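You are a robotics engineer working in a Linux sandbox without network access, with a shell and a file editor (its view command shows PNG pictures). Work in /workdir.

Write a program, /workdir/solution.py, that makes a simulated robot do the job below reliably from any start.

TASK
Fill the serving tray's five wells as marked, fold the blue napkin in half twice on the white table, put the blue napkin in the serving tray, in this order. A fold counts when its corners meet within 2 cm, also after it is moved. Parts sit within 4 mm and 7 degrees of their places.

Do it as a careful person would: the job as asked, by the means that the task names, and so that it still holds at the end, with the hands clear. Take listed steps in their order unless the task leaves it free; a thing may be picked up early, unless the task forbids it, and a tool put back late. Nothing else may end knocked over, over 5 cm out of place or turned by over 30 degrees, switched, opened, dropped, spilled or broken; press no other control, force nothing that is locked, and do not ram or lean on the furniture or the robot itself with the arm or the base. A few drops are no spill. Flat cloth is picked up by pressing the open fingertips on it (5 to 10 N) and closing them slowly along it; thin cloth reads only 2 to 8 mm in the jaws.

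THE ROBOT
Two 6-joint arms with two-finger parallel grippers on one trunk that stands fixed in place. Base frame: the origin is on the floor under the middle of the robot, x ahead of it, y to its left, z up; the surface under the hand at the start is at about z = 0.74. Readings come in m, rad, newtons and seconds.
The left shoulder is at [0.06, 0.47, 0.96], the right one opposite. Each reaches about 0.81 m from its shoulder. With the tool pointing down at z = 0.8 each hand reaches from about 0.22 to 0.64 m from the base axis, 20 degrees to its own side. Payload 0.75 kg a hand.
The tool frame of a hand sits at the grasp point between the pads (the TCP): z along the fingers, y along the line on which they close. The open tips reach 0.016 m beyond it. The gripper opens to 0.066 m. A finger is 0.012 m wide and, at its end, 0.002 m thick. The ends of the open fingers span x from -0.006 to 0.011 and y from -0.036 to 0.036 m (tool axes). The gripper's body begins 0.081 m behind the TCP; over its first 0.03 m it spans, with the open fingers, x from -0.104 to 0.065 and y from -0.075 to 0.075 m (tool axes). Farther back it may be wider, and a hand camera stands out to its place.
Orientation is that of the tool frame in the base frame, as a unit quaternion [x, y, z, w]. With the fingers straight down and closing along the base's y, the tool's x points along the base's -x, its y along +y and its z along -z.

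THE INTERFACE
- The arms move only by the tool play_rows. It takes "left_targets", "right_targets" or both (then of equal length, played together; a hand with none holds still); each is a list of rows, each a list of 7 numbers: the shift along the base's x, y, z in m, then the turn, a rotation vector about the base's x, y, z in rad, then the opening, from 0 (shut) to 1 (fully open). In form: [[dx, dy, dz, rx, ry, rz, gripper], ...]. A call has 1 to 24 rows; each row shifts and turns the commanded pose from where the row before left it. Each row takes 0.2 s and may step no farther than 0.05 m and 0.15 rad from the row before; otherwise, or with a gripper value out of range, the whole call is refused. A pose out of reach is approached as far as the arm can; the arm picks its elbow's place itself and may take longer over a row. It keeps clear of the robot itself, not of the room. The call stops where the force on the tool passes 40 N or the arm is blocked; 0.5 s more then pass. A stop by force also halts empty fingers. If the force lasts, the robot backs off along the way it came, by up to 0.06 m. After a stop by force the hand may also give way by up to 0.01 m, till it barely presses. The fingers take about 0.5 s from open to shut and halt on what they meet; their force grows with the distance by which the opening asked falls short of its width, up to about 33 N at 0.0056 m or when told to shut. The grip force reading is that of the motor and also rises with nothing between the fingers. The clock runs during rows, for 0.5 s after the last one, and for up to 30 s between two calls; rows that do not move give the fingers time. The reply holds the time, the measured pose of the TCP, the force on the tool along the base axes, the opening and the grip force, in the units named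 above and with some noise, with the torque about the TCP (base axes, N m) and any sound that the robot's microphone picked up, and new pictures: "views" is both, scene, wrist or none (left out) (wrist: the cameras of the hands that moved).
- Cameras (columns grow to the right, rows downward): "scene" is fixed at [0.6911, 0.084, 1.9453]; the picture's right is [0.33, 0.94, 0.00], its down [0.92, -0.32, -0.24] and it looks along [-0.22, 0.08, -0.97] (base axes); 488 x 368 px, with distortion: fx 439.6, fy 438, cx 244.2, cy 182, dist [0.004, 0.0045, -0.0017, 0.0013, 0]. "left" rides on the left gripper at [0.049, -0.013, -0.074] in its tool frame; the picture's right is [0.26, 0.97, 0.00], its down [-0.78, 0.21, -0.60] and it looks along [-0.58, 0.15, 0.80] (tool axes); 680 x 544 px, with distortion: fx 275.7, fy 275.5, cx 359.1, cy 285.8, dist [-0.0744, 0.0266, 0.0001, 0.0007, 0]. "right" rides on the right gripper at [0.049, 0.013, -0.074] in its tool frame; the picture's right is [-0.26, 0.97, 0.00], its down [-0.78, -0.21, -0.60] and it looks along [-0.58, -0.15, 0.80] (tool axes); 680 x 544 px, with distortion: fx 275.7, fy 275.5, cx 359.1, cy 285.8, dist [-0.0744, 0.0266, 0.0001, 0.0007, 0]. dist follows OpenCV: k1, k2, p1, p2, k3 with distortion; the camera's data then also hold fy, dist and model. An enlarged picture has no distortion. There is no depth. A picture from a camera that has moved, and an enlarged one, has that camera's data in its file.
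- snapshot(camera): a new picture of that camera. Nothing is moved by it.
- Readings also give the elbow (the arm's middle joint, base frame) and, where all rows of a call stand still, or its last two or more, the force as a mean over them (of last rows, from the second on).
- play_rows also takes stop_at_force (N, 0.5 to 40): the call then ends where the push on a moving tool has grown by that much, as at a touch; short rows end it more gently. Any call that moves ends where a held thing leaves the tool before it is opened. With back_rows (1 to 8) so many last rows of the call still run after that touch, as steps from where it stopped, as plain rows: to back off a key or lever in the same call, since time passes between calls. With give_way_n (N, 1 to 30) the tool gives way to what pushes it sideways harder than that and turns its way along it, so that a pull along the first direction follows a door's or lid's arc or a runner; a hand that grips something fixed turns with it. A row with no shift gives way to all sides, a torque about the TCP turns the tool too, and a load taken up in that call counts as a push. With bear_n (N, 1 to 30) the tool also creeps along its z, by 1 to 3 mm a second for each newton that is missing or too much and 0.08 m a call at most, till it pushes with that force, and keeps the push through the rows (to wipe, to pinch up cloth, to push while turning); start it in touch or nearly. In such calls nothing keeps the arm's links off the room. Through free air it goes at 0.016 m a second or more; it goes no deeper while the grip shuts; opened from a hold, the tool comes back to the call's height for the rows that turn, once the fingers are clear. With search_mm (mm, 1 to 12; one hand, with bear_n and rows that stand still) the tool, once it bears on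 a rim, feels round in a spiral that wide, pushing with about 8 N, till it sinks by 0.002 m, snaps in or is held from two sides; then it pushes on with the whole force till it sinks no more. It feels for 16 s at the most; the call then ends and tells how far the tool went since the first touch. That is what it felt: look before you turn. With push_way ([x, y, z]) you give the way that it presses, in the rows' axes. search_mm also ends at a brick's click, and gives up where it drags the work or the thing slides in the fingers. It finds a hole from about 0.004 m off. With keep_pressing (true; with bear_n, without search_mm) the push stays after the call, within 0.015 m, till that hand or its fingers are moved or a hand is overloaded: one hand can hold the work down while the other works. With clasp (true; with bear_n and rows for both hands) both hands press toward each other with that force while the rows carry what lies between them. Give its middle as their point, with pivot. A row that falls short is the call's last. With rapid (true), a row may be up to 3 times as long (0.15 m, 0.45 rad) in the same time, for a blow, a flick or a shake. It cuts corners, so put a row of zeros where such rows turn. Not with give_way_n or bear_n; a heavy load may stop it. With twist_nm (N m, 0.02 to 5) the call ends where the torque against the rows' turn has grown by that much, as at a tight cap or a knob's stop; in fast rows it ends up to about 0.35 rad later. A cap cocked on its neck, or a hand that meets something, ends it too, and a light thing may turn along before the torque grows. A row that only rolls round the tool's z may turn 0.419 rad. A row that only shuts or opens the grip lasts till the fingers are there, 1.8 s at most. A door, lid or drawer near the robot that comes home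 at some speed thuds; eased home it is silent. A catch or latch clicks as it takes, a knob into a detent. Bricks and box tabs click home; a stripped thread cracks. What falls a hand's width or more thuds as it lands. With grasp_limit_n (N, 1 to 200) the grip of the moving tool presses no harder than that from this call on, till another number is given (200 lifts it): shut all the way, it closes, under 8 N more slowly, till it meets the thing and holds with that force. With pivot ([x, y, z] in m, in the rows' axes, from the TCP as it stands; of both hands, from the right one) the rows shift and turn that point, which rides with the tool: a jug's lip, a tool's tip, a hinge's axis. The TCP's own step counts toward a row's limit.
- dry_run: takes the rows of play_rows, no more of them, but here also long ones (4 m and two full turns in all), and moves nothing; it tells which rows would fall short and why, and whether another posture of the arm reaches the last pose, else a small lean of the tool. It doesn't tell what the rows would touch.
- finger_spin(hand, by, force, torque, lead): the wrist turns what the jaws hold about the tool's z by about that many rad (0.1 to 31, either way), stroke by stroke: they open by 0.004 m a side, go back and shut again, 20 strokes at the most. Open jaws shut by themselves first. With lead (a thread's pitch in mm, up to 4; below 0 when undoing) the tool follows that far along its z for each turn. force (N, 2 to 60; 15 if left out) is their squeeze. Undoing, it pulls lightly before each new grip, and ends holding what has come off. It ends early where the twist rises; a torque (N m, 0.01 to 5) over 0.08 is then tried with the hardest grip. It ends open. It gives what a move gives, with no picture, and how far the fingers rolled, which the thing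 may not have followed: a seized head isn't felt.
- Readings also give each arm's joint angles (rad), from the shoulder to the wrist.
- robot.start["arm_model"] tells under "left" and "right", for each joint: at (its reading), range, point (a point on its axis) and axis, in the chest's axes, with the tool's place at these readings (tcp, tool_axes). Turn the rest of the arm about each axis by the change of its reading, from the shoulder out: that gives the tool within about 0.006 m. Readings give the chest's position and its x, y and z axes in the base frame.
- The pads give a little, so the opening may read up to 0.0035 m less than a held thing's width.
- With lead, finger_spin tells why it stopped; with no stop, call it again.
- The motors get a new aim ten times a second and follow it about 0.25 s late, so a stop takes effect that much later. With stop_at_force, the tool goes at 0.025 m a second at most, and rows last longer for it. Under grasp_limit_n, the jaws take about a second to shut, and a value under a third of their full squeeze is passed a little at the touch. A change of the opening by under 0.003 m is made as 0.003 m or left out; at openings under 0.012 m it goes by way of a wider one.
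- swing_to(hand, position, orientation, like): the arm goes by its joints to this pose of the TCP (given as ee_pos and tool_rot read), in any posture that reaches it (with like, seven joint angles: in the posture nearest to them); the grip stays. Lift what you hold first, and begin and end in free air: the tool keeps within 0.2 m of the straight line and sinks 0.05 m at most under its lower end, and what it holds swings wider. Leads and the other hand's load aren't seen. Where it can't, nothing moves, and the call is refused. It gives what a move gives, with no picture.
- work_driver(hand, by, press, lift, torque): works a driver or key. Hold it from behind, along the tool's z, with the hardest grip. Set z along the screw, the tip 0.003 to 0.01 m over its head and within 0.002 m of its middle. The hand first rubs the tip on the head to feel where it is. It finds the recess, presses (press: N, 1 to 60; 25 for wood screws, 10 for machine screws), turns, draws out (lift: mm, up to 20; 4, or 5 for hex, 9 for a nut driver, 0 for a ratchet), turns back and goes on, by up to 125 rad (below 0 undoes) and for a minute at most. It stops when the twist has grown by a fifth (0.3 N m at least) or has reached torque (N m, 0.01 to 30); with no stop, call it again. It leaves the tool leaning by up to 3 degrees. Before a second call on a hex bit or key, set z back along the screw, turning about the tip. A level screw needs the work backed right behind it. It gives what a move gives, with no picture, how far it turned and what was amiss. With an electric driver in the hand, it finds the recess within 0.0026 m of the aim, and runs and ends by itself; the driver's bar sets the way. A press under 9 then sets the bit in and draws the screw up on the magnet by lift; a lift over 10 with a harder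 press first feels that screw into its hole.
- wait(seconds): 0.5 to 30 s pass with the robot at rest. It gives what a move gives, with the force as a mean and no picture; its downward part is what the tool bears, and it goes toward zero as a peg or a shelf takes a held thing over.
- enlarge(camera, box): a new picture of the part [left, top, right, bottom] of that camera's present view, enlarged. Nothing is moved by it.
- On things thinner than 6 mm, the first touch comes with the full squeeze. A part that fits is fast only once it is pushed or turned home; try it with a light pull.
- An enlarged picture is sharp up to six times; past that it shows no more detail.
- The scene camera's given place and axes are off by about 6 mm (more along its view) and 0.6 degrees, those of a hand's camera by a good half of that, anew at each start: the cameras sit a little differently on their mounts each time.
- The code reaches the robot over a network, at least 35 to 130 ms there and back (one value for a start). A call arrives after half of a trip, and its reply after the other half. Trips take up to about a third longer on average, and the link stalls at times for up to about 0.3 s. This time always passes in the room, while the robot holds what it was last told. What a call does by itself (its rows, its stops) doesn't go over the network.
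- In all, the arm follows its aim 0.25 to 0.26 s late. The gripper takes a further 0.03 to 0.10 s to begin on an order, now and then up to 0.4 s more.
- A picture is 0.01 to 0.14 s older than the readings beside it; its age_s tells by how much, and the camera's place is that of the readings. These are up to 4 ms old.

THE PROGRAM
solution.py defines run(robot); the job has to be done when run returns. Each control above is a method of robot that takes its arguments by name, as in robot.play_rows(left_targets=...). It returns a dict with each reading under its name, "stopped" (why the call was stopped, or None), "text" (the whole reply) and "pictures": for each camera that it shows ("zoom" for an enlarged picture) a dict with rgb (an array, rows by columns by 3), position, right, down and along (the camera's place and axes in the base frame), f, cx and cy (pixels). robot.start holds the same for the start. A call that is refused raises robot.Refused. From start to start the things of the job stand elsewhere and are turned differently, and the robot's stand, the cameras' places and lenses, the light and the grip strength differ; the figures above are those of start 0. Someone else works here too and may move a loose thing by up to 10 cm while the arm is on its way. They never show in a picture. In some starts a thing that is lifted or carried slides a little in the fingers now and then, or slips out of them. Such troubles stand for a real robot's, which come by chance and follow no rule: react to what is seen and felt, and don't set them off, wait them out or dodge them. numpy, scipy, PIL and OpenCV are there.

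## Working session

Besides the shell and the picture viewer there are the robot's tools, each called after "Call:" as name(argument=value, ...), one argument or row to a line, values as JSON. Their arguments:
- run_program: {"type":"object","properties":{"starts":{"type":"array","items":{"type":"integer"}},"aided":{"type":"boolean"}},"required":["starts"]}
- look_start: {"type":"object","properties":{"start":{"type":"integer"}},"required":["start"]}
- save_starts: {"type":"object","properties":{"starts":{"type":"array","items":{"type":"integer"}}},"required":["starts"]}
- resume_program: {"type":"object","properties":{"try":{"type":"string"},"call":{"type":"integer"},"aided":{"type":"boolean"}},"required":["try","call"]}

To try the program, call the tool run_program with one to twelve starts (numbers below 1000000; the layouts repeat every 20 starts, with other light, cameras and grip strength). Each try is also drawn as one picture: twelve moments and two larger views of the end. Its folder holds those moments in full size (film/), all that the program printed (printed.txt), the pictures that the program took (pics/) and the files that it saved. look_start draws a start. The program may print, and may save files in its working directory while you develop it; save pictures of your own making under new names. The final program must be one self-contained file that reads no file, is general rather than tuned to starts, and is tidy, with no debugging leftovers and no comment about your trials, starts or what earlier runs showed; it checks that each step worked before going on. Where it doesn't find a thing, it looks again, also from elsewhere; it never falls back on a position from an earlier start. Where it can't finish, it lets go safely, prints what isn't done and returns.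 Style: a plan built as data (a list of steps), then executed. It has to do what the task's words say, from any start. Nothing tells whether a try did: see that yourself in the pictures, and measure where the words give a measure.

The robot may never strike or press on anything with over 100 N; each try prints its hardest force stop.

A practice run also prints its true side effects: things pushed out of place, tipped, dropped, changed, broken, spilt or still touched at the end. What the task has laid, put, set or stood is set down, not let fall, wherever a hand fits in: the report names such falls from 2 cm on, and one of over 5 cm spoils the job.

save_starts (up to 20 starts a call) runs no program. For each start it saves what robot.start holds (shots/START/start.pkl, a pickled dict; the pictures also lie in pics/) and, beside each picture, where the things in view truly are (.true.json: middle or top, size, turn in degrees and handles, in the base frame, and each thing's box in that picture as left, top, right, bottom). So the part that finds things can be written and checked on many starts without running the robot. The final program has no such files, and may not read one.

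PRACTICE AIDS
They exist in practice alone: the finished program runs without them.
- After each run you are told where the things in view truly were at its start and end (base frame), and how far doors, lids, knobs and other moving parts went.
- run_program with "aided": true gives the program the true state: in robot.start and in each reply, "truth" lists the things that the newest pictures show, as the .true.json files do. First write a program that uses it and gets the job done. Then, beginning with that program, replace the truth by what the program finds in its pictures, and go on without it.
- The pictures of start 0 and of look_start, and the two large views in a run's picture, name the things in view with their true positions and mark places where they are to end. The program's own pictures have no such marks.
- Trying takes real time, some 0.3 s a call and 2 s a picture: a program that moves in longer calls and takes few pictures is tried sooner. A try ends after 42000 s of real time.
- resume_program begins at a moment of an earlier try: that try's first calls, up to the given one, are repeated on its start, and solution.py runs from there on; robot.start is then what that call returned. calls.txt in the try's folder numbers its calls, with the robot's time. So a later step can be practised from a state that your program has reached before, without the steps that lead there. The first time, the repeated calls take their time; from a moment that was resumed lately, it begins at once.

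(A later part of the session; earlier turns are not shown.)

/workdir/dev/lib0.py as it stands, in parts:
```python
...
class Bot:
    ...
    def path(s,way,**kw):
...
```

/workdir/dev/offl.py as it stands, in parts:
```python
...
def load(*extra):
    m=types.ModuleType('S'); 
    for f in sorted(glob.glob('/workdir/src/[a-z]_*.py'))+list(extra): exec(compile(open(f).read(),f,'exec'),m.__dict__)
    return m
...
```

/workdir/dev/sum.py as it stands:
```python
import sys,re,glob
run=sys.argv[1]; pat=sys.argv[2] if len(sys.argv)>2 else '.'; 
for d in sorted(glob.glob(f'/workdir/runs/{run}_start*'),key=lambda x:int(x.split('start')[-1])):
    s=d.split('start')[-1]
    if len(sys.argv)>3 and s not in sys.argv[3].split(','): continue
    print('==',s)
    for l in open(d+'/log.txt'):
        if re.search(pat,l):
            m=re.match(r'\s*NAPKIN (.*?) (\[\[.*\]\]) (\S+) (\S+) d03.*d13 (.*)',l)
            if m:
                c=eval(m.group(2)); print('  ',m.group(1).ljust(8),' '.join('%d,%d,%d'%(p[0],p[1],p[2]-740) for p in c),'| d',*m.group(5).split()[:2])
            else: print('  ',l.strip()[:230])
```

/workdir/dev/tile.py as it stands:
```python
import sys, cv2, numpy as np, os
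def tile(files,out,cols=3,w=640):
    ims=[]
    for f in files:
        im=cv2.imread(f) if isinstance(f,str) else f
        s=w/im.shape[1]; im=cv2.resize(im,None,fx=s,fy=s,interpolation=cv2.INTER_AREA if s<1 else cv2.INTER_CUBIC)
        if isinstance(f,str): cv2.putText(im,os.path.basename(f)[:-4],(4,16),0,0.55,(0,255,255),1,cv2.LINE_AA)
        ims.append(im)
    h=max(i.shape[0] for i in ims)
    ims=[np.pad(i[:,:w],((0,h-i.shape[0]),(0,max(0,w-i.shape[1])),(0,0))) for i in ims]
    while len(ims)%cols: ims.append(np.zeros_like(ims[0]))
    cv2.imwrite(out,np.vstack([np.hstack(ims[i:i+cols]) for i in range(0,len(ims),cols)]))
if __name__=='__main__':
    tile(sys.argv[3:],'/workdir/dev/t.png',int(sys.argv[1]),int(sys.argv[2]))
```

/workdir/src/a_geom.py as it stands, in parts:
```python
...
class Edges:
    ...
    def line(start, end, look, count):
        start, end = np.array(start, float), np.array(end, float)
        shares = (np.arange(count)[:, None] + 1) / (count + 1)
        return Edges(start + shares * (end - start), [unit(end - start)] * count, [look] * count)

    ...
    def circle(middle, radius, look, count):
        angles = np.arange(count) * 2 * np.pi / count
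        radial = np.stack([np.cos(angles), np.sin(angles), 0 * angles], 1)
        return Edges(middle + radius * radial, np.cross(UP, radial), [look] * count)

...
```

```bash
cd /workdir && cat dev/e8.py; echo; echo "## ear"; cat dev/ear.py; echo "## e11"; cat dev/e11.py; cat dev/fake.py dev/t17.py dev/pic.py
```

```text
class Nip:
    """one finger stays on the cloth at `exit`, the other comes along the table and pushes the edge up into a ridge"""
    def __init__(s, arm, exit, inward, opening, facing, thick=0.002, sweep=1.0, shut=0.0, lean=0.0):
        s.exit, s.inward, s.opening, s.thick, s.sweep, s.shut = exit, inward, opening, thick, sweep, shut
        yaw = heading(inward) + np.pi / 2; s.yaw = yaw + np.pi * (np.cos(yaw - facing) < 0)
        t = tip_at(exit - inward * opening / 2, pointing_down(s.yaw, lean)); s.tool = arm.leaning(t, t[:3, 1], 0.016); s.hover = 0.014
    def at(s, share):
        width = s.opening * (1 - share); angle = min(s.thick / max(width, 1e-3), 0.12)
        return nudged(s.tool, np.r_[s.inward * s.sweep * share * s.opening / 2, angle * np.cross(s.inward, UP)], apply(s.tool, TIP))
    @property
    def held(s): return pose(s.tool[:3, 3] + s.inward * s.opening / 2, s.tool)
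def nip(body, cloth, grips, force, via=None, rows=10):
    body.move({a: (via or {}).get(a, []) + [a.leaning(raised(g.at(0), 0.08 if cloth else 0.04), g.tool[:3, 1], 0.004)] for a, g in grips.items()}, {a: g.opening for a, g in grips.items()}, rest=1, views="wrist")
    if cloth:
        for a in grips: a.take_bearings(body.hand_view(a), lambda eye: cloth.edges)
    goals = {}
    for a, g in grips.items():
        t = g.at(0); out = level(a.bearing(t[:3, 3]))
        goals[a] = nudged(t, np.r_[UP * g.hover - (0.0015 + 0.0003 * force) * out, np.radians(0.6) * np.cross(UP, out)], apply(t, TIP))
    body.settle(goals, within=(0.0018, 0.008), tries=3)
    body.grip({a: g.opening for a, g in grips.items()}, rows=9, bear_n=force, push_way=DOWN, views="wrist")
    def log(tag, a, g, share):
        e = gap(g.at(share), a.tool); side = np.cross(g.inward, UP)
        note(tag, a.name, "in/side/z", 1e3 * np.array([e[:3] @ g.inward, e[:3] @ side, e[2]]), "tilt", round(np.degrees(e[3:] @ side), 1), "WIDTH", round(a.width * 1e3, 1)); return [1e3 * e[:3] @ g.inward, 1e3 * e[:3] @ side, 1e3 * e[2], np.degrees(e[3:] @ side), 1e3 * a.width]
    for a, g in grips.items(): g.pressed = log("pressed", a, g, 0)
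    ways, widths = {}, {}
    for a, g in grips.items():
        widths[a] = list(np.linspace(g.opening, 0.013, rows + 1)[1:]) + [g.shut] * 4
        ways[a] = [nudged(a.aim, gap(g.at(0), g.at(1 - w / g.opening))) @ pose([0.001 * ((i + 1) % 2) * (i >= rows), 0, 0]) for i, w in enumerate(widths[a])]
    body.play(ways, widths, bear_n=force, push_way=DOWN, views="wrist")
    for a, g in grips.items(): g.closed = log("closed", a, g, 1 - g.shut / g.opening)
def unnip(body, grips, rows=4):
    shares = np.linspace(0, 1, rows + 1)[1:]
    ways = {a: [nudged(a.aim, np.r_[-g.inward * (s * g.opening / 2 + 0.004), 0, 0, 0]) for s in shares] for a, g in grips.items()}
    body.play(ways, {a: list(np.linspace(0.016, g.opening, rows)) for a, g in grips.items()}, views="wrist")
def trial(robot):
    import json
    s = start_number(); body = Body(Spy(robot)); L, R = body.left, body.right; rng = np.random.default_rng(s)
    fold1(body, (0.345, -0.07), yaw1=np.radians(0))
    park(body, (L, R), 0.0); c = look(body, "fold1", TABLE_Z + 0.0035, table_points((0.24, -0.32), (0.6, 0.2)))
    kinds = {L: s % 3, R: (s + s // 3) % 3}; pairs = {L: [0, 3], R: [1, 2]}
    for cycle in range(6):
        before = seen_corners(); force = (5, 9)[(cycle + s) % 2]; grips, recs = {}, {}
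        if cycle == 0: left = unit((before[[0, 3]].mean(0) - before[[1, 2]].mean(0)) * [1, 1, 0]); across = np.cross(left, UP)
        for a in (L, R):
            along = left if a is L else -left; axes = np.array([along, across, UP]); local = (before[pairs[a]] - [0, 0, TABLE_Z]) @ axes.T
            inner, outer = local.min(0) * [1, 1, 0] @ axes + UP * TABLE_Z, local.max(0) * [1, 1, 0] @ axes + UP * TABLE_Z
            v = dict(kind=kinds[a], force=force, shut=rng.choice([0, 0.0035]), thick=rng.choice([0.0012, 0.0026]), height=rng.choice([0.006, 0.018]), inset=rng.choice([0.030, 0.042]), sweep=rng.choice([0.7, 1.05, 1.05]))
            out = (along, across, unit(along + across))[v["kind"]]
            exit = (inner - v["inset"] * along - 0.02 * across, inner - v["inset"] * across - 0.02 * along, inner - (v["inset"] + 0.008) * out)[v["kind"]]
            opening = min(0.065, max((before[pairs[a]] - exit) @ out) + 0.007)
            grips[a] = Nip(a, exit + UP * 0.003, -out, opening, a.bearing(exit), v["thick"], v["sweep"], v["shut"])
            recs[a] = dict(v, arm=a.name, start=s, cycle=cycle, opening=opening, axes=axes, exit=exit, before=before[pairs[a]])
        nip(body, c if cycle == 0 else None, grips, force)
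        for a in grips: recs[a].update(closed_c=seen_corners()[pairs[a]], pressed=grips[a].pressed, closed=grips[a].closed, pic=CALLS[0])
        body.move({a: pose(g.held[:3, 3] + g.inward * 0.008 + UP * 0.045, g.held) for a, g in grips.items()}, step=0.02, rest=1, views="wrist")
        for a in grips: recs[a].update(lifted=seen_corners()[pairs[a]], tip=apply(a.tool, TIP), width=a.width)
        body.move({a: pose(g.held[:3, 3] - g.inward * 0.004 + UP * (recs[a]["height"] - 0.006), g.held) for a, g in grips.items()}, step=0.02, rest=1, views="wrist")
        for a in grips: recs[a].update(low=seen_corners()[pairs[a]], low_tip=apply(a.tool, TIP))
        unnip(body, grips)
        for a in grips: recs[a].update(opened=seen_corners()[pairs[a]])
        body.move({a: a.leaning(raised(a.tool, 0.07), spare=0.004) for a in grips}, step=0.025, views="wrist"); nap("released")
        for a in grips:
            recs[a].update(after=seen_corners()[pairs[a]], last_pic=CALLS[0]); say("REC", json.dumps({k: np.asarray(v).tolist() for k, v in recs[a].items()}))
    park(body, (L, R), 0.0); look(body, "end", TABLE_Z + 0.0035, table_points((0.24, -0.32), (0.6, 0.2)))

## ear
def find_ear(strip, stack):
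    """The frame of the turned-back corner: at its tip, x along its folded edge toward the closed corner; and how well it matches."""
    frame, sides = strip.box()
    corner = apply(frame, [-sides[0] / 2, -sides[1] / 2, 0])
    corner = border(strip.outline, border(strip.outline, corner + 0.04 * frame[:3, 1], -frame[:3, 0]) + 0.02 * frame[:3, 0], -frame[:3, 1]) - 0.02 * frame[:3, 0]
    own = grid(np.arange(0.006, 0.13, 0.004), np.arange(0.004, 0.1, 0.004))
    own = own[own[:, 1] < 0.095 - 0.7 * own[:, 0]]
    pattern = sample(strip.blue, strip.plan.cells(corner + own @ frame[:3, [1, 0]].T))
    pattern = unit(pattern - pattern.mean())
    frame, sides = stack.box()
    root = apply(frame, [-sides[0] / 2, -sides[1] / 2 + 0.008, 0])
    options = grid(np.radians(np.arange(45, 84, 1.0)), np.arange(0.162, 0.205, 0.003), np.radians(np.arange(-16, 16.1, 2)))
    ways = heading(frame[:3, 1]) - options[:, 0]
    tips = root[:2] + options[:, 1:2] * np.c_[np.cos(ways), np.sin(ways)]
    back = -np.c_[np.cos(ways + options[:, 2]), np.sin(ways + options[:, 2])]
    points = tips[:, None] + own[:, :1] * back[:, None] + own[:, 1:] * (back[:, ::-1] * [1, -1])[:, None]
    seen = np.concatenate([sample(stack.blue, stack.plan.cells(part)) for part in np.array_split(points, 8)])
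    scores = unit(seen - seen.mean(1, keepdims=True)) @ pattern
    best = scores.argmax(); note("ear", np.degrees(options[best, [0, 2]]), 1e3 * options[best, 1], round(scores[best], 2), round(scores[np.linalg.norm(tips - tips[best], axis=1) > 0.025].max(), 2))
    return flat(tips[best], heading(back[best])), root, scores[best]

def fix_ear(body, strip, stack, v):
    R = body.right; frame, sides = stack.box(); across, along = frame[:3, 0], frame[:3, 1]
    ear, root, score = find_ear(strip, stack); inward = -ear[:3, 1]; w = v["ear_opening"]; yaw = heading(-ear[:3, 0])
    nose = apply(ear, [0.022, 0, 0]); first = nose + inward * (w / 2 - v["ear_out"]); last = nose + inward * v["ear_end"]
    def tool(point, yaw):
        t = tip_at(point, pointing_down(yaw)); return R.leaning(t, t[:3, 1], 0.012)
    body.move({R: [pose([0.38, -0.28, 0.92], pointing_down(0.2)), tool(first + UP * 0.09, yaw)]}, {R: w}, rest=1, views="wrist")
    R.take_bearings(body.hand_view(R), lambda eye: stack.edges)
    z = v["ear_z"]
    for attempt in range(2):
        approach(body, {R: [tool(first + UP * 0.05, yaw), tool(first + UP * 0.032, yaw)]}, {R: tool(first + UP * z, yaw)}); R.aim = R.reading
        widths = list(np.linspace(w, 0.013, 6)[1:]) + [0.0] * 3
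        body.play({R: [nudged(R.aim, np.r_[(last - first) * (1 - x / w), 0, 0, 0]) @ pose([0.001 * (i % 2), 0, 0]) for i, x in enumerate(widths)]}, {R: widths}, views="wrist")
        note("ear shut", 1e3 * (apply(R.tool, TIP) - last) @ np.array([-ear[:3, 0], inward, UP]).T, round(1e3 * R.width, 1)); spread("ear shut", along)
        body.move({R: tool(last + UP * 0.04 + 0.004 * inward, yaw)}, step=0.015, rest=1, views="both"); note("ear up", round(1e3 * R.width, 1))
        if R.width > 0.001: break
        body.grip({R: w}); z -= 0.004
    else: raise Trouble("ear not caught")
    near = border(stack.outline, root + 0.15 * along + 0.03 * across, -across); side = border(stack.outline, near + 0.02 * across, along)
    goal = side - 0.024 * along + (v["ear_in"] - 0.02) * across; apex = root + 0.008 * across + 0.004 * along
    ends = [(heading(p - apex), np.linalg.norm(p - apex)) for p in (last, goal)]; note("ear arc", np.degrees([e[0] for e in ends]), 1e3 * np.array([e[1] for e in ends]))
    def arc(s, h):
        angle, radius = np.array(ends[0]) + s * np.subtract(ends[1], ends[0])
        return tool(apex + level(angle) * np.sqrt(radius ** 2 - (h - 0.02) ** 2) + UP * h, yaw + s * (heading(along) - yaw))
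    H = v["ear_high"]
    body.move({R: [arc(0.15, 0.6 * H + 0.02), arc(0.33, H), arc(0.5, H)]}, step=0.02, views="both")
    body.move({R: [arc(0.67, 0.95 * H), arc(0.85, 0.5 * H + 0.018), arc(0.96, 0.026), arc(1, 0.02)]}, step=0.015, rest=1, views="both"); R.aim = R.reading
    note("ear laid", 1e3 * (apply(R.tool, TIP) - goal) @ np.array([along, across, UP]).T); spread("ear laid", along)
    let_go(body, R, -across, 0.036); park(body, (R,), 0.0)
    c = look(body, "square", TABLE_Z + 0.008, table_points((0.26, -0.32), (0.6, 0.1))); spread("square", along); return c
## e11
STARTS = [0, 1, 2, 3, 4, 5, 8, 9, 10, 11, 15, 19]
def trial(robot):
    s = start_number(); body = Body(Spy(robot)); k = STARTS.index(s)
    v = {"lean": 57, "opening": 0.055, "force": 3, "step": 0.0035, "slide": 0.008, "hidden": 0.002, "from": 0.045, "extra": -0.009, "aside": 0.003,
         "entry": (0.013, 0.018)[k % 2], "first": 30, "under": 0.018, "plough": (45, 55)[k // 3 % 2], "grip": (55, 55, 70, 70)[k // 3], "depth": (0.014, 0.018)[k % 2], "dip": (0.0, 0.001)[k // 2 % 2], "rise": (0.006, 0.009)[k // 6], "last": 90,
         "left_opening": 0.032 if k % 4 == 3 else 0.062,
         "ear_z": (0.010, 0.013, 0.016)[k % 3], "ear_opening": 0.044, **({"ear_out": 0.012, "ear_end": 0.010}, {"ear_out": 0.008, "ear_end": 0.0})[k // 3 % 2], "ear_high": (0.055, 0.08)[k % 2], "ear_in": 0.012}
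    v["retry"] = {"force": 5, "depth": 0.02, "under": 0.024, "entry": 0.02, "dip": -0.001}
    say("VARIANT", v)
    fold1(body, (0.364, -0.06), left_opening=v["left_opening"], left_shift=0.0075)
    strip, c = fold2(body, v)
    try: c = fix_ear(body, strip, c, v)
    except Trouble as t:
        say("TROUBLE", t); park(body, (body.right,), 0.0); c = look(body, "square", TABLE_Z + 0.008, table_points((0.26, -0.32), (0.6, 0.1)))
    transport(body, c, {**v, "hidden": 0.0, "opening": 0.062, "from": 0.05, "plough": (60, 65)[k // 6], "depth": v["depth"] + 0.007, "dip": v["dip"] + 0.002, "grip": (90, 70)[k // 3 % 2], "skew": (0.0, 0.45)[k // 2 % 2]})
"""kinematic stand-in for the robot: checks code paths, reach and clearances"""
import sys, numpy as np, offl, util, cv2
class Fake:
    class Refused(Exception): pass
    def __init__(s, S, n, zooms=()):
        s.S = S; s.start = offl.start(n); s.arms = {h: S.Arm(h, s.start) for h in S.HANDS}; s.cmd = {h: a.reading for h, a in s.arms.items()}; s.w = {h: 0.066 for h in S.HANDS}; s.t = 0; s.zooms = list(zooms); s.n = 0; s.wr = {h: 1 for h in S.HANDS}; s.q = {}
    def reply(s, pictures={}):
        r = dict(t=s.t, text="", stopped=None, pictures=pictures)
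        for h, a in s.arms.items():
            q = s.q[h] = a.angles_for(s.cmd[h], s.wr[h]); r.update({h + "_ee_pos": s.cmd[h][:3, 3], h + "_tool_rot": s.S.Rotation.from_matrix(s.cmd[h][:3, :3]).as_quat(), h + "_joint angles": np.insert(q, 2, 0), h + "_width": max(s.w[h], 0.002), h + "_contact_force": [0, 0, 0], h + "_wrist_torque": [0, 0, 0]})
        return r
    def play_rows(s, views=None, bear_n=None, **k):
        S = s.S; s.n += 1; warn = {}
        n = max(len(k.get(h + "_targets", [])) for h in S.HANDS); assert 1 <= n <= 24
        for i in range(n):
            for h, a in s.arms.items():
                if h + "_targets" not in k: continue
                row = np.array(k[h + "_targets"][i]); assert np.linalg.norm(row[:3]) <= 0.05 and np.linalg.norm(row[3:6]) <= 0.15
                s.cmd[h] = t = S.nudged(s.cmd[h], row[:6]); s.w[h] = row[6] * 0.066
                tips = S.apply(t, S.TIP + np.array([[0, -0.5, 0], [0, 0.5, 0]]) * s.w[h])
                if bear_n: s.cmd[h] = t = S.raised(t, max(-0.004, 0.741 - tips[:, 2].min()))
                p = S.apply(t, S.HAND_POINTS[:500]); s.wr[h] = min((1, -1), key=lambda x: abs(a.angles_for(t, x) - s.q.get(h, a.angles)).max()); q = a.angles_for(t, s.wr[h]); jump = abs(q - s.q.get(h, q)).max(); s.q[h] = q
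                for name, bad in (("span", a.span(t) - S.LONGEST_SPAN), ("joints", max((a.limits[:, 0] + 0.08 - q).max(), (q - a.limits[:, 1] + 0.08).max())), ("plate", np.minimum(0.192 - p[:, 0], 0.84 - p[:, 2]).max()), ("table", 0.745 - p[:, 2].min()), ("jump", jump - 0.6), ("singular", 0.15 - abs(q[4]))):
                    if bad > 0: warn[h, name] = max(warn.get((h, name), 0), round(bad, 3))
            c = S.clearance(s.cmd["left"], s.cmd["right"])
            if c < 0.045: warn["hands"] = min(warn.get("hands", 1), round(c, 3))
        s.t += 0.5 + 0.2 * n
        if warn: print("WARN call", s.n, warn)
        return s.reply({h: s.start["pictures"][h] for h in S.HANDS})
    def swing_to(s, hand, position, orientation, like):
        s.n += 1; s.t += 2; s.cmd[hand] = s.S.pose(position, s.S.Rotation.from_quat(orientation).as_matrix()); s.wr[hand] = np.sign(like[5]); return s.reply()
    def snapshot(s, camera): s.n += 1; return s.reply({camera: s.start["pictures"][camera]})
    def enlarge(s, camera, box):
        s.n += 1; z = s.zooms.pop(0) if len(s.zooms) > 1 else s.zooms[0]; z, shift = z if isinstance(z, tuple) else (z, (0, 0))
        p = util.loadpic(z); p["position"] = p["position"] + [*shift, 0]; return s.reply({"zoom": p})
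import sys; sys.path.insert(0,'dev')
import numpy as np, offl, fake, util
S=offl.load('dev/base.py','dev/scoop.py','dev/ear.py','dev/e11.py')
S.Arm.take_bearings=lambda *a,**k: True; S.start_number=lambda:int(sys.argv[1]); S.held=lambda *a:True
Z='runs/022_start0/pics/'
import glob; z=sorted(glob.glob(Z+'*zoom.png'))
f=fake.Fake(S,0,[z[0],z[1],z[2],sorted(glob.glob('runs/022_start0/pics/*zoom.png'))[3]])
S.TRUTH['blue napkin']=util.truth(0)['blue napkin']
look=S.look
def look2(body,tag,*a):
    c=look(body,tag,*a); T=S.TRUTH['blue napkin']
    if tag=='fold1': T['own_corners']=[[.53,.134,.741],[.53,-.229,.741],[.53,-.238,.741],[.53,.126,.741]]
    if tag=='drawn': T['own_corners']=[[.53,.015,.741],[.53,-.229,.9],[.53,-.238,.9],[.53,.005,.741]]
    return c
S.look=look2; S.trace=lambda b,r,p: print(f.n,round(r['t'],1),[(a.name,(1e3*S.rear_tip(a)).round(),np.degrees(a.angles).round()) for a in p])
S.say=lambda *a:None if a[0] in('AT','SPREAD') or 'NAPKIN' in a[0] else print(*a)
S.trial(f)
"""usage: pic.py COLS WIDTH run:starts:kind:indices ...   e.g. 007:3,4:zoom:-1"""
import sys, glob, os, cv2; sys.path.insert(0,'/workdir/dev')
from tile import tile
if os.path.exists('/workdir/dev/t.png'): os.remove('/workdir/dev/t.png')
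ims=[]
for a in sys.argv[3:]:
    run,starts,kinds,idx=a.split(':')
    for s in starts.split(','):
      for kind in kinds.split(','):
        d=glob.glob(f'/workdir/runs/{run}_start{s}*')
        d=[x for x in d if x.endswith(f'start{s}')] or d
        fs=sorted(glob.glob(d[0]+f'/pics/*_{kind}.png'))
        for i in (range(len(fs)) if idx=='all' else map(int,idx.split(','))):
            if not -len(fs)<=i<len(fs): continue
            im=cv2.imread(fs[i]); im=cv2.LUT(im,((__import__('numpy').arange(256)/255)**0.8*255).astype('uint8')); cv2.putText(im,f's{s} {os.path.basename(fs[i])[:-4]}',(4,24),0,0.8*im.shape[1]/680,(0,255,255),2,cv2.LINE_AA); ims.append(im)
tile(ims,'/workdir/dev/t.png',int(sys.argv[1]),int(sys.argv[2]))
```

```bash
cd /workdir && for r in 007 008 012 013 014 015 018 019 020; do echo "== $r: $(cat runs/${r}_start*/log.txt | grep -oE '^(TRIAL|VARIANT|REC|WORST [a-z0-9]+|FAILED[a-z 0-9]+|TROUBLE)' | sort | uniq -c | tr '\n' ' ')"; done; grep -h '^TRIAL' runs/01[2345]_start*/log.txt | sed 's/err.*\] w /w /' | cut -c1-150 | head -64
```

```text
== 007: 
== 008:       1 FAILED pinch 1       6 FAILED pinch 2       2 FAILED pinch 3      12 VARIANT 
== 012:       3 FAILED pinch 2       6 TROUBLE      12 VARIANT       1 WORST 102       1 WORST 150       1 WORST 180 
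== 013:      34 TRIAL       6 TROUBLE 
== 014:       3 TROUBLE      12 VARIANT       9 WORST fold2       2 WORST moved 
== 015:       1 TROUBLE      12 VARIANT      15 WORST fold2       2 WORST moved 
== 018:       2 TROUBLE      12 VARIANT       9 WORST fold2 
== 019:     144 REC 
== 020:       2 TROUBLE      12 VARIANT 
TRIAL 0 0 r F3 o0.052 r7 in0.022 a22 y-74 w 3.8 None 2.7 gather B,T [45.2 57.2] lift [8.7 8.8] left [26.4 33.5]
TRIAL 1 0 r F6 o0.065 r17 in0.01 a22 y-76 w 1.6 None 1.6 gather B,T [18.1 52.1] lift [-5.2 -4. ] left [ 4.7 31. ]
TRIAL 1 1 l F10 o0.052 r17 in0.01 a22 y76 w 3.8 None 3.6 gather B,T [31.8 22. ] lift [6.1 2. ] left [ 6.3 -6.1]
TRIAL 1 2 r F16 o0.058 r17 in0.022 a0 y-111 w 7.0 None 2.4 gather B,T [32.1 54.2] lift [ 5.6 11.6] left [ 6.5 29. ]
TRIAL 1 3 l F3 o0.065 r7 in0.022 a22 y69 w 2.8 None 2.8 gather B,T [ -2.  -10.6] lift [9.5 8. ] left [  7.5 -17.8]
TRIAL 1 4 r F6 o0.052 r7 in0.01 a22 y-83 w 4.0 None 1.6 gather B,T [11.8 29.8] lift [11.3 13.9] left [ 3.7 25.8]
TRIAL 10 0 r F10 o0.065 r7 in0.022 a22 y-75 w 3.4 None 3.1 gather B,T [77.  87.9] lift [4.  8.1] left [37.8 35. ]
TRIAL 10 1 l F16 o0.052 r7 in0.01 a0 y75 w 5.8 None 2.0 gather B,T [27.1 19.8] lift [-9.  -6.8] left [-14.8  -8.7]
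TRIAL 10 2 r F3 o0.058 r17 in0.01 a0 y-111 w 2.0 None 1.7 gather B,T [-1.  37.1] lift [-3.8  3.9] left [-8.5 26.3]
TRIAL 10 3 l F6 o0.065 r17 in0.022 a0 y72 w 2.7 None 2.7 gather B,T [54.4 44.8] lift [7.9 6.9] left [20.5 29.1]
TRIAL 10 4 r F10 o0.052 r17 in0.022 a0 y-81 w 4.1 None 2.0 gather B,T [20.3 16.5] lift [-2.9 -7.7] left [ -9.7 -16.9]
TRIAL 2 0 r F10 o0.058 r7 in0.01 a0 y-74 w 13.3 (0, 8.8) 8.4 gather B,T [46.7 51.8] lift [-8.8  4.1] left [33.1 64.3]
TRIAL 2 1 l F16 o0.065 r7 in0.01 a22 y73 w 3.2 None 2.4 gather B,T [ 2.1 -2. ] lift [-12.2  -7.9] left [-19.9 -35.4]
TRIAL 2 2 r F3 o0.052 r7 in0.01 a0 y-115 w 2.1 None 2.1 gather B,T [-1.2 25.4] lift [-3.7  1.7] left [-9.9 20.3]
TRIAL 2 3 l F6 o0.058 r7 in0.01 a22 y71 w 2.4 None 2.4 gather B,T [19.8 14.8] lift [ -9.  -11.6] left [ 7.6 -0.9]
TRIAL 2 4 r F10 o0.065 r7 in0.022 a22 y-83 w 2.8 None 2.8 gather B,T [41.5 52.1] lift [ 8.3 16.8] left [13.  21.1]
TRIAL 3 0 r F16 o0.052 r7 in0.022 a0 y-78 w 3.5 None 2.3 gather B,T [28.2 40. ] lift [-13.4  -2.4] left [ 6.9 32.4]
TRIAL 3 1 l F3 o0.058 r17 in0.022 a0 y79 w 3.2 None 2.3 gather B,T [ 1.5 52.2] lift [ -4.8 -10.9] left [-6. 45.]
TRIAL 3 2 r F6 o0.065 r17 in0.022 a22 y-119 w 2.5 None 2.5 gather B,T [45.6 51.7] lift [14.  18.3] left [19.2 27.7]
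TRIAL 3 3 l F10 o0.052 r17 in0.01 a0 y72 w 2.5 None 2.5 gather B,T [32.7 -4.9] lift [ -2.2 -13.1] left [ 1.4 -9. ]
TRIAL 3 4 r F16 o0.058 r17 in0.022 a0 y-81 w 2.3 None 2.1 gather B,T [29.7 31.5] lift [-5.5  2.6] left [-8.5 -5.6]
TRIAL 5 0 r F6 o0.058 r7 in0.01 a0 y-70 w 10.3 (1, 3.4) 2.3 gather B,T [45.8 53.9] lift [10.2 37.1] left [42. 61.]
TRIAL 5 1 l F10 o0.065 r7 in0.022 a0 y75 w 3.0 None 1.5 gather B,T [29.9 27. ] lift [-12.9  -9.1] left [-28. -24.]
TRIAL 7 0 r F16 o0.065 r7 in0.01 a0 y-75 w 7.2 (1, 2.8) 2.8 gather B,T [59.7 68. ] lift [-0.2 19. ] left [14.8 40.5]
TRIAL 7 1 l F3 o0.052 r7 in0.022 a0 y77 w 3.2 None 2.8 gather B,T [30.9 23.1] lift [13.1 14.4] left [13.6  6. ]
TRIAL 7 2 r F6 o0.058 r7 in0.022 a0 y-119 w 8.8 (1, 7.6) 2.8 gather B,T [18.4 26.7] lift [29.2 30.3] left [18.4 18.8]
TRIAL 7 3 l F10 o0.065 r7 in0.01 a0 y75 w 3.2 None 2.8 gather B,T [15.9 13.9] lift [-1.8  0.5] left [-23.9 -25.7]
TRIAL 7 4 r F16 o0.052 r7 in0.022 a0 y-77 w 2.8 None 1.6 gather B,T [15.9 16.3] lift [1.1 3.8] left [-1.3  7.2]
TRIAL 8 0 r F3 o0.058 r17 in0.01 a22 y-74 w 2.2 None 2.2 gather B,T [30.3 53. ] lift [ 5.4 10.7] left [12.1 29.8]
TRIAL 9 0 r F6 o0.052 r7 in0.022 a0 y-72 w 10.9 (1, 2.8) 2.8 gather B,T [44.8 54.7] lift [24.6 38. ] left [ 9. 30.]
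TRIAL 9 1 l F10 o0.058 r7 in0.01 a22 y73 w 9.0 (0, 2.8) 2.8 gather B,T [26.  27.7] lift [ 1.  16.6] left [-3.3 15.6]
TRIAL 9 2 r F16 o0.065 r7 in0.01 a0 y-118 w 3.1 None 2.8 gather B,T [42.8 33. ] lift [3.  4.4] left [8.7 1.4]
TRIAL 9 3 l F3 o0.052 r7 in0.022 a0 y70 w 8.7 (0, 9.3) 9.3 gather B,T [31.4 33. ] lift [-13.5   1.2] left [-16.7  11.7]
TRIAL 9 4 r F6 o0.058 r7 in0.022 a0 y-75 w 9.9 (1, 2.8) 2.5 gather B,T [40.2 35.8] lift [30.  29.9] left [11.  -0.8]cat: 'runs/007_start*/log.txt': No such file or directory
```

```bash
cd /workdir && python3 dev/sum.py 023 'ear (shut|up|laid|arc)|ear \[|arrived|SPREAD (fold2|square|moved)' 1,2,5,8,11 | cut -c1-170; ls runs/023_start5/pics | tr '\n' ' ' | cut -c1-1500
```

```text
== 1
   SPREAD fold2 32 [[8, -10, 1], [-14, 12, 4], [5, 8, 2], [0, -9, 2]]
   ear [65.  6.] 201.00000000000003 0.9 0.48
   arrived right [-1.2 -1.9 -4.1] [-0.2  0.3 -0.1]
   ear shut [-2.3  0.2  7.6] 0.0
   SPREAD ear shut 31 [[8, -10, 1], [-14, 11, 4], [6, 8, 1], [0, -9, 2]]
   ear up 0.0
   arrived right [-1.6  2.8  4.3] [-0.2  0.   0.8]
   ear shut [-0.6  2.1 10.2] 0.0
   SPREAD ear shut 31 [[8, -10, 1], [-14, 11, 4], [6, 8, 1], [0, -9, 2]]
   ear up 0.0
   SPREAD moved 44 [[14, -14, 1], [-19, 15, 1], [3, 10, 1], [3, -10, 2]]
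== 2
   SPREAD fold2 29 [[7, -8, 1], [-13, 14, 3], [6, 6, 1], [0, -12, 2]]
   ear [64.  4.] 195.00000000000003 0.82 0.52
   arrived right [-2.1  0.4 -1. ] [-0.4  0.1  0.2]
   ear shut [ 0.6  0.7 15.6] 1.8
   SPREAD ear shut 28 [[6, -7, 1], [-13, 13, 3], [6, 5, 1], [0, -11, 2]]
   ear up 1.8
   ear arc [ 53.5 112. ] [163.6 132.5]
   ear laid [-6.9  3.5 15. ]
   SPREAD ear laid 21 [[5, 0, 1], [-10, 7, 3], [8, -3, 3], [-2, -4, 2]]
   SPREAD square 22 [[5, 0, 1], [-11, 8, 3], [8, -3, 3], [-2, -4, 2]]
== 5
   SPREAD fold2 14 [[1, 0, 1], [-4, 5, 4], [7, -4, 4], [-5, -1, 2]]
   ear [64.  2.] 189.00000000000003 0.9 0.52
   arrived right [-1.2  2.4  2.3] [ 0.2 -0.3 -0.1]
   ear shut [-3.9  2.5  9.8] 0.0
   SPREAD ear shut 14 [[1, 0, 1], [-4, 5, 4], [8, -3, 4], [-5, -1, 2]]
   ear up 0.0
   arrived right [ 2.8 -0.6  4.4] [ 0.4 -0.5 -0.3]
   ear shut [-2.1  2.1  9.1] 0.0
   SPREAD ear shut 14 [[1, 0, 1], [-4, 5, 4], [8, -3, 4], [-5, -1, 2]]
   ear up 0.0
   SPREAD moved 23 [[8, -3, 1], [-13, 7, 2], [6, -1, 3], [0, -3, 2]]
== 8
   SPREAD fold2 18 [[0, -2, 1], [-5, 8, 4], [10, 1, 6], [-5, -6, 2]]
   ear [62.  2.] 189.00000000000003 0.85 0.5
   arrived right [-2.1 -3.7 -3.1] [-0.3  0.7 -0.1]
   ear shut [-2.3 -1.9  6.4] 0.0
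   SPREAD ear shut 18 [[-1, -2, 1], [-5, 8, 3], [11, 1, 4], [-5, -6, 2]]
   ear up 0.0
   arrived right [0.9 4.3 5. ] [ 0.4 -0.6  0.3]
   ear shut [0. 2. 7.] 0.0
   SPREAD ear shut 18 [[0, -2, 1], [-5, 8, 3], [11, 1, 4], [-5, -6, 2]]
   ear up 0.0
== 11
   SPREAD fold2 31 [[2, 3, 1], [-8, 2, 7], [15, -12, 5], [-10, 6, 2]]
   ear [62. 10.] 195.00000000000003 0.84 0.45
   arrived right [2.  1.3 3.9] [ 0.4 -0.1  0.6]
   ear shut [-0.7  5.9  9.6] 1.8
   SPREAD ear shut 31 [[1, 4, 1], [-8, 2, 7], [16, -11, 4], [-10, 6, 2]]
   ear up 1.8
   ear arc [30.  87.4] [164.4 145.2]
   ear laid [-0.5 -0.7 14.4]
   SPREAD ear laid 31 [[1, 5, 1], [-8, 3, 2], [17, -12, 1], [-10, 4, 2]]
   SPREAD square 31 [[2, 5, 1], [-8, 4, 3], [16, -14, 1], [-9, 4, 2]]
000_left.json 000_left.png 000_right.json 000_right.png 000_scene.json 000_scene.png 002_zoom.json 002_zoom.png 003_left.json 003_left.png 003_right.json 003_right.png 009_left.json 009_left.png 009_right.json 009_right.png 010_left.json 010_left.png 010_right.json 010_right.png 012_left.json 012_left.png 012_right.json 012_right.png 013_left.json 013_left.png 013_right.json 013_right.png 013_scene.json 013_scene.png 015_left.json 015_left.png 015_right.json 015_right.png 015_scene.json 015_scene.png 017_left.json 017_left.png 017_right.json 017_right.png 020_zoom.json 020_zoom.png 024_right.json 024_right.png 025_right.json 025_right.png 026_right.json 026_right.png 027_right.json 027_right.png 029_right.json 029_right.png 030_right.json 030_right.png 032_right.json 032_right.png 033_right.json 033_right.png 035_right.json 035_right.png 036_right.json 036_right.png 037_right.json 037_right.png 039_right.json 039_right.png 039_scene.json 039_scene.png 040_zoom.json 040_zoom.png 041_right.json 041_right.png 041_scene.json 041_scene.png 042_right.json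 042_right.png 042_scene.json 042_scene.png 043_right.json 043_right.png 044_right.json 044_right.png 047_zoom.json 047_zoom.png 048_right.json 048_right.png 051_right.json 051_right.png 052_right.json 052_right.png 053_right.json 053_right.png 053_scene.json 053_scene.png 056_right.json 056_right.png 057_right.json 057_right.png 059_right.json 059_right.png 059_scene.json 059_scene.png 062_zoom.json 062_zoom.png 066_left.json 066_
```

```bash
cd /workdir && for s in 1 2 5 8 11; do ls runs/023_start$s/pics/*zoom.png | xargs -n1 basename | tr '\n' ' '; echo; done; python3 dev/pic.py 4 420 023:5:zoom:3,4,6 023:1:zoom:3 023:11:zoom:3,4 023:2:zoom:4,5
```

```text
002_zoom.png 020_zoom.png 041_zoom.png 048_zoom.png 063_zoom.png 083_zoom.png 088_zoom.png 
002_zoom.png 018_zoom.png 044_zoom.png 065_zoom.png 072_zoom.png 084_zoom.png 
002_zoom.png 020_zoom.png 040_zoom.png 047_zoom.png 062_zoom.png 082_zoom.png 087_zoom.png 
002_zoom.png 020_zoom.png 041_zoom.png 048_zoom.png 063_zoom.png 088_zoom.png 111_zoom.png 
002_zoom.png 020_zoom.png 041_zoom.png 048_zoom.png 061_zoom.png 084_zoom.png 106_zoom.png 
```

View /workdir/dev/t.png

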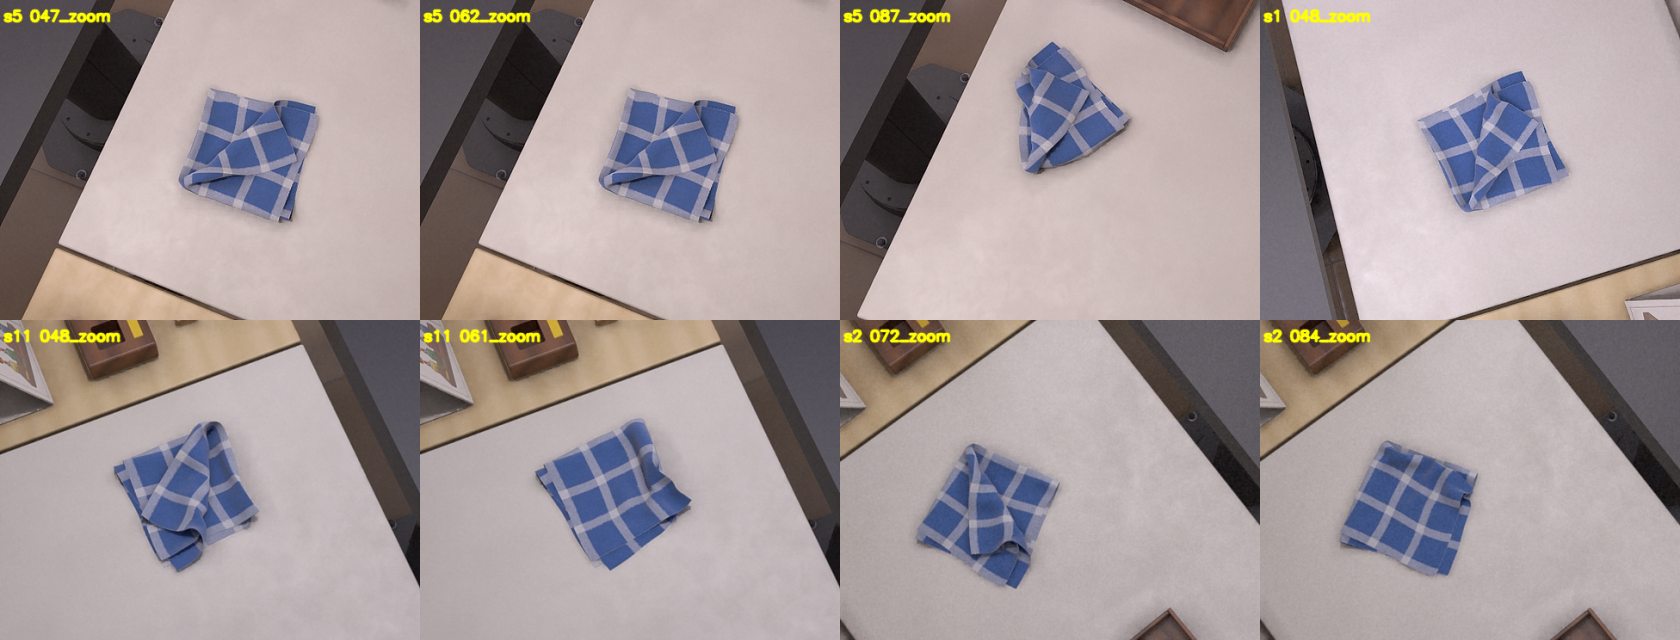

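```bash
cd /workdir && cat dev/util.py | head -40; cat dev/offl.py; cat > dev/t18.py <<'E'
import sys; sys.path.insert(0,'dev')
import numpy as np, util, cv2, json, glob
from tile import tile
ims=[]
for s in range(20):
    T=json.load(open(glob.glob(f'shots/{s}/pics/*scene.true.json')[0])); T=T if isinstance(T,list) else T['things'] if 'things' in T else T
    if s==0: print(json.dumps(T)[:1500])
E
python3 dev/t18.py; head -c 2500 dev/layouts.txt
```

```text
import json, pickle, numpy as np, cv2
np.set_printoptions(precision=4,suppress=True,linewidth=200)
def loadpic(path):
    path=path[:-4] if path.endswith('.png') else path
    p=json.load(open(path+'.json'))
    for k in ('position','right','down','along','dist'):
        if k in p: p[k]=np.array(p[k],float)
    p['rgb']=cv2.imread(path+'.png')[:,:,::-1].copy()
    return p
def start(s): return pickle.load(open(f'/workdir/shots/{s}/start.pkl','rb'))
def truth(s):
    T={}
    for t in json.load(open(f'/workdir/shots/{s}/pics/000_scene.true.json'))['things']: T.setdefault(t['name'],t)
    return T
def proj(p,X):
    X=np.asarray(X,float); d=X-p['position']
    z=d@p['along']; x=d@p['right']/z; y=d@p['down']/z
    if 'dist' in p:
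        k1,k2,p1,p2,k3=p['dist']; r=x*x+y*y; g=1+r*(k1+r*(k2+r*k3))
        x,y=x*g+2*p1*x*y+p2*(r+2*x*x), y*g+p1*(r+2*y*y)+2*p2*x*y
    return np.stack([p['f']*x+p['cx'],p.get('fy',p['f'])*y+p['cy']],-1)
def ortho(p,c,yaw,z,xr,yr,res):
    a=np.radians(yaw); u=np.arange(xr[0],xr[1],res); v=np.arange(yr[1],yr[0],-res)
    U,V=np.meshgrid(u,v)
    X=np.stack([c[0]+U*np.cos(a)-V*np.sin(a),c[1]+U*np.sin(a)+V*np.cos(a),U*0+z],-1)
    m=proj(p,X).astype(np.float32)
    return cv2.remap(p['rgb'],m[...,0],m[...,1],cv2.INTER_CUBIC)
def scatter(x,y,c=None,title='',w=320,h=300):
    im=np.full((h,w,3),255,np.uint8);x=np.array(x);y=np.array(y)
    fx=lambda v:int(30+(v-x.min())/(np.ptp(x)+1e-12)*(w-40));fy=lambda v:int(h-25-(v-y.min())/(np.ptp(y)+1e-12)*(h-50))
    cv2.line(im,(fx(0),0),(fx(0),h),(200,200,200));cv2.line(im,(0,fy(0)),(w,fy(0)),(200,200,200))
    pal=[(255,0,0),(0,0,255),(0,160,0),(200,0,200),(0,160,200),(100,100,100),(0,0,0)]
    for i in range(len(x)): cv2.circle(im,(fx(x[i]),fy(y[i])),2,pal[int(c[i])%7] if c is not None else pal[0],-1)
    cv2.putText(im,f'{title} y[{y.min():.3g},{y.max():.3g}]',(2,12),0,0.42,(0,0,0));cv2.putText(im,f'x[{x.min():.3g},{x.max():.3g}]',(2,h-5),0,0.42,(0,0,0))
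    return im
"""offline harness: loads src + extras, builds arms from a saved start"""
import sys, glob, types, pickle
sys.path.insert(0,'/workdir/dev')
def load(*extra):
    m=types.ModuleType('S'); 
    for f in sorted(glob.glob('/workdir/src/[a-z]_*.py'))+list(extra): exec(compile(open(f).read(),f,'exec'),m.__dict__)
    return m
def start(s): return pickle.load(open(f'/workdir/shots/{s}/start.pkl','rb'))
[{"name": "serving tray", "centre": [0.568, 0.34, 0.756], "size": [0.3, 0.33, 0.032], "yaw": 86.0, "tilt": 0, "foot_top_z": [0.74, 0.772], "box": [244, 142, 386, 286]}, {"name": "juice glass", "centre": [0.585, 0.424, 0.786], "size": [0.056, 0.055, 0.08], "yaw": 86.0, "tilt": 0, "foot_top_z": [0.746, 0.826], "box": [334, 192, 360, 218]}, {"name": "green dip pot", "centre": [0.676, 0.372, 0.769], "size": [0.05, 0.049, 0.046], "yaw": 86.0, "tilt": 0, "foot_top_z": [0.746, 0.792], "box": [330, 235, 351, 254]}, {"name": "yellow butter pot", "centre": [0.668, 0.272, 0.767], "size": [0.043, 0.042, 0.042], "yaw": 86.0, "tilt": 0, "foot_top_z": [0.746, 0.788], "box": [295, 246, 313, 263]}, {"name": "white salt shaker", "centre": [0.571, 0.245, 0.773], "size": [0.027, 0.027, 0.055], "yaw": 86.0, "tilt": 0, "foot_top_z": [0.746, 0.801], "box": [275, 218, 287, 230]}, {"name": "black pepper shaker", "centre": [0.578, 0.329, 0.773], "size": [0.027, 0.027, 0.055], "yaw": 86.0, "tilt": 0, "foot_top_z": [0.746, 0.801], "box": [305, 209, 318, 222]}, {"name": "blue napkin", "centre": [0.445, -0.02, 0.74], "corners": [[0.622, 0.161, 0.741], [0.261, 0.169, 0.741], [0.259, -0.194, 0.741], [0.62, -0.203, 0.741]], "top_z": 0.742, "own_corners": [[0.261, 0.169, 0.741], [0.259, -0.194, 0.741], [0.62, -0.203, 0.741], [0.622, 0.161, 0.741]], "lies_open": 1.0, "box": [96, 134, 257, 299]}, {"name":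 "white table", "top": [0.52, 0.13, 0.74], "size": [0.9, 0.61], "yaw": -90.0}, {"name": "serving tray", "top
== 0 [0.342, 0.2883, 0.9901] [0.3507, 0.0002, 0.9515] [0.6911 0.084  1.9453] [-0.0001, -0.0001, 0.9601]
   serving tray [0.568, 0.34, 0.756] [0.3, 0.33, 0.032] 86.0
   juice glass [0.585, 0.424, 0.786] [0.056, 0.055, 0.08] 86.0
   green dip pot [0.676, 0.372, 0.769] [0.05, 0.049, 0.046] 86.0
   yellow butter pot [0.668, 0.272, 0.767] [0.043, 0.042, 0.042] 86.0
   white salt shaker [0.571, 0.245, 0.773] [0.027, 0.027, 0.055] 86.0
   black pepper shaker [0.578, 0.329, 0.773] [0.027, 0.027, 0.055] 86.0
   blue napkin [[0.261, 0.169], [0.259, -0.194], [0.62, -0.203], [0.622, 0.161]]
   white table [0.52, 0.13, 0.74] [0.9, 0.61] -90.0
   serving tray [0.61, 0.337, 0.746] [0.282, 0.23] 86.0
== 1 [0.3359, 0.3741, 1.0646] [0.3499, 0.0191, 0.9498] [ 0.3015 -0.1402  1.9244] [0.0001, 0.0001, 0.9601]
   serving tray [0.503, 0.396, 0.756] [0.3, 0.33, 0.032] -98.0
   juice glass [0.481, 0.313, 0.786] [0.056, 0.055, 0.08] -98.0
   green dip pot [0.393, 0.371, 0.769] [0.05, 0.049, 0.046] -98.0
   yellow butter pot [0.407, 0.47, 0.767] [0.043, 0.042, 0.042] -98.0
   white salt shaker [0.506, 0.492, 0.773] [0.027, 0.027, 0.055] -98.0
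   black pepper shaker [0.494, 0.407, 0.773] [0.027, 0.027, 0.055] -98.0
   blue napkin [[0.329, 0.131], [0.28, -0.227], [0.633, -0.286], [0.685, 0.074]]
   white table [0.52, 0.13, 0.74] [0.9, 0.61] -90.0
   serving tray [0.462, 0.402, 0.746] [0.282, 0.23] -98.0
== 2 [0.3782, 0.4308, 1.0434] [0.286, 0.0175, 0.9517] [0.5134 0.2635 1.963 ] [0.0001, 0.0001, 0.9598]
   serving tray [0.565, 0.343, 0.756] [0.3, 0.33, 0.032] -88.0
   juice glass [0.557, 0.258, 0.786] [0.056, 0.055, 0.08] -88.0
   green dip pot [0.461, 0.3, 0.769] [0.05, 0.049, 0.046] -88.0
   yellow butter pot [0.458, 0.4, 0.767] [0.043, 0.042, 0.042] -88.0
   white salt shaker [0.552, 0.438, 0.773] [0.027, 0.027, 0.055] -88.0
   black pepper shaker [0.554, 0.353, 0.773] [0.027, 0.027, 0.055] -88.0
   blue napkin [[0.27, 0.125], [0.247, -0.237], [0.606, -0.266], [0.628, 0.096]]
   white table [0.52, 0.13, 0.74] [0.9, 0.61] -90.0
   serving tray [0.523, 0.342, 0.746] [0.282, 0.23] -88.0
== 3 [0.3305, 0.3938, 1.0613] [0.3504, 0.0209, 0.9506] [0.6681 0.3598 1.9353] [-0.0002, 0.0001, 0.96]
   serving tray [0.558, 0.372, 0.756] [0.3, 0.33, 0.032] -77.0
   juice glass [0.567, 0.287, 0.786] [0.056, 0.055, 0.08] -77.0
   green dip pot [0.464, 0.31, 0.769] [0.05, 0.049, 0.046] -77.0
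   yellow butter pot [0.442, 0.408, 0.767] [0.043, 0.042, 0.042] -77.0
   white salt shaker [0.527, 0.463, 0.77
```

```bash
cd /workdir && cat > dev/t18.py <<'E'
import sys; sys.path.insert(0,'dev')
import numpy as np, util, cv2, json, glob
from tile import tile
ims=[]
def px(p): return (int((0.75-p[1])*300), int((0.92-p[0])*300))
def rect(c,size,yaw):
    a=np.radians(yaw); R=np.array([[np.cos(a),-np.sin(a)],[np.sin(a),np.cos(a)]]); return [np.array(c[:2])+R@(np.array(k)*size[:2]/2) for k in ((1,1),(-1,1),(-1,-1),(1,-1))]
for s in range(20):
    T=json.load(open(f'shots/{s}/pics/000_scene.true.json'))['things']; im=np.full((270,420,3),255,np.uint8)
    for t in T:
        c=t.get('centre',t.get('top'))
        P=t['own_corners'] if 'own_corners' in t else rect(c,np.array(t['size']),t.get('yaw',0))
        cv2.polylines(im,[np.array([px(p) for p in P])],True,(200,0,0) if 'own_corners' in t else (0,0,0) if 'top' in t else (0,0,200),1,cv2.LINE_AA)
    for y in (0.47,-0.47): cv2.circle(im,px((0.06,y)),int(0.586*300),(0,170,0),1,cv2.LINE_AA)
    cv2.line(im,px((0.9,0)),px((0.1,0)),(200,200,200))
    t=T[0]; cv2.putText(im,f"{s}: {t['centre'][0]} {t['centre'][1]} {t['yaw']}",(2,262),0,0.5,(0,0,0),1,cv2.LINE_AA); ims.append(im)
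tile(ims,'dev/t.png',4,420)
E
python3 dev/t18.py
```

```text
(no output)
```

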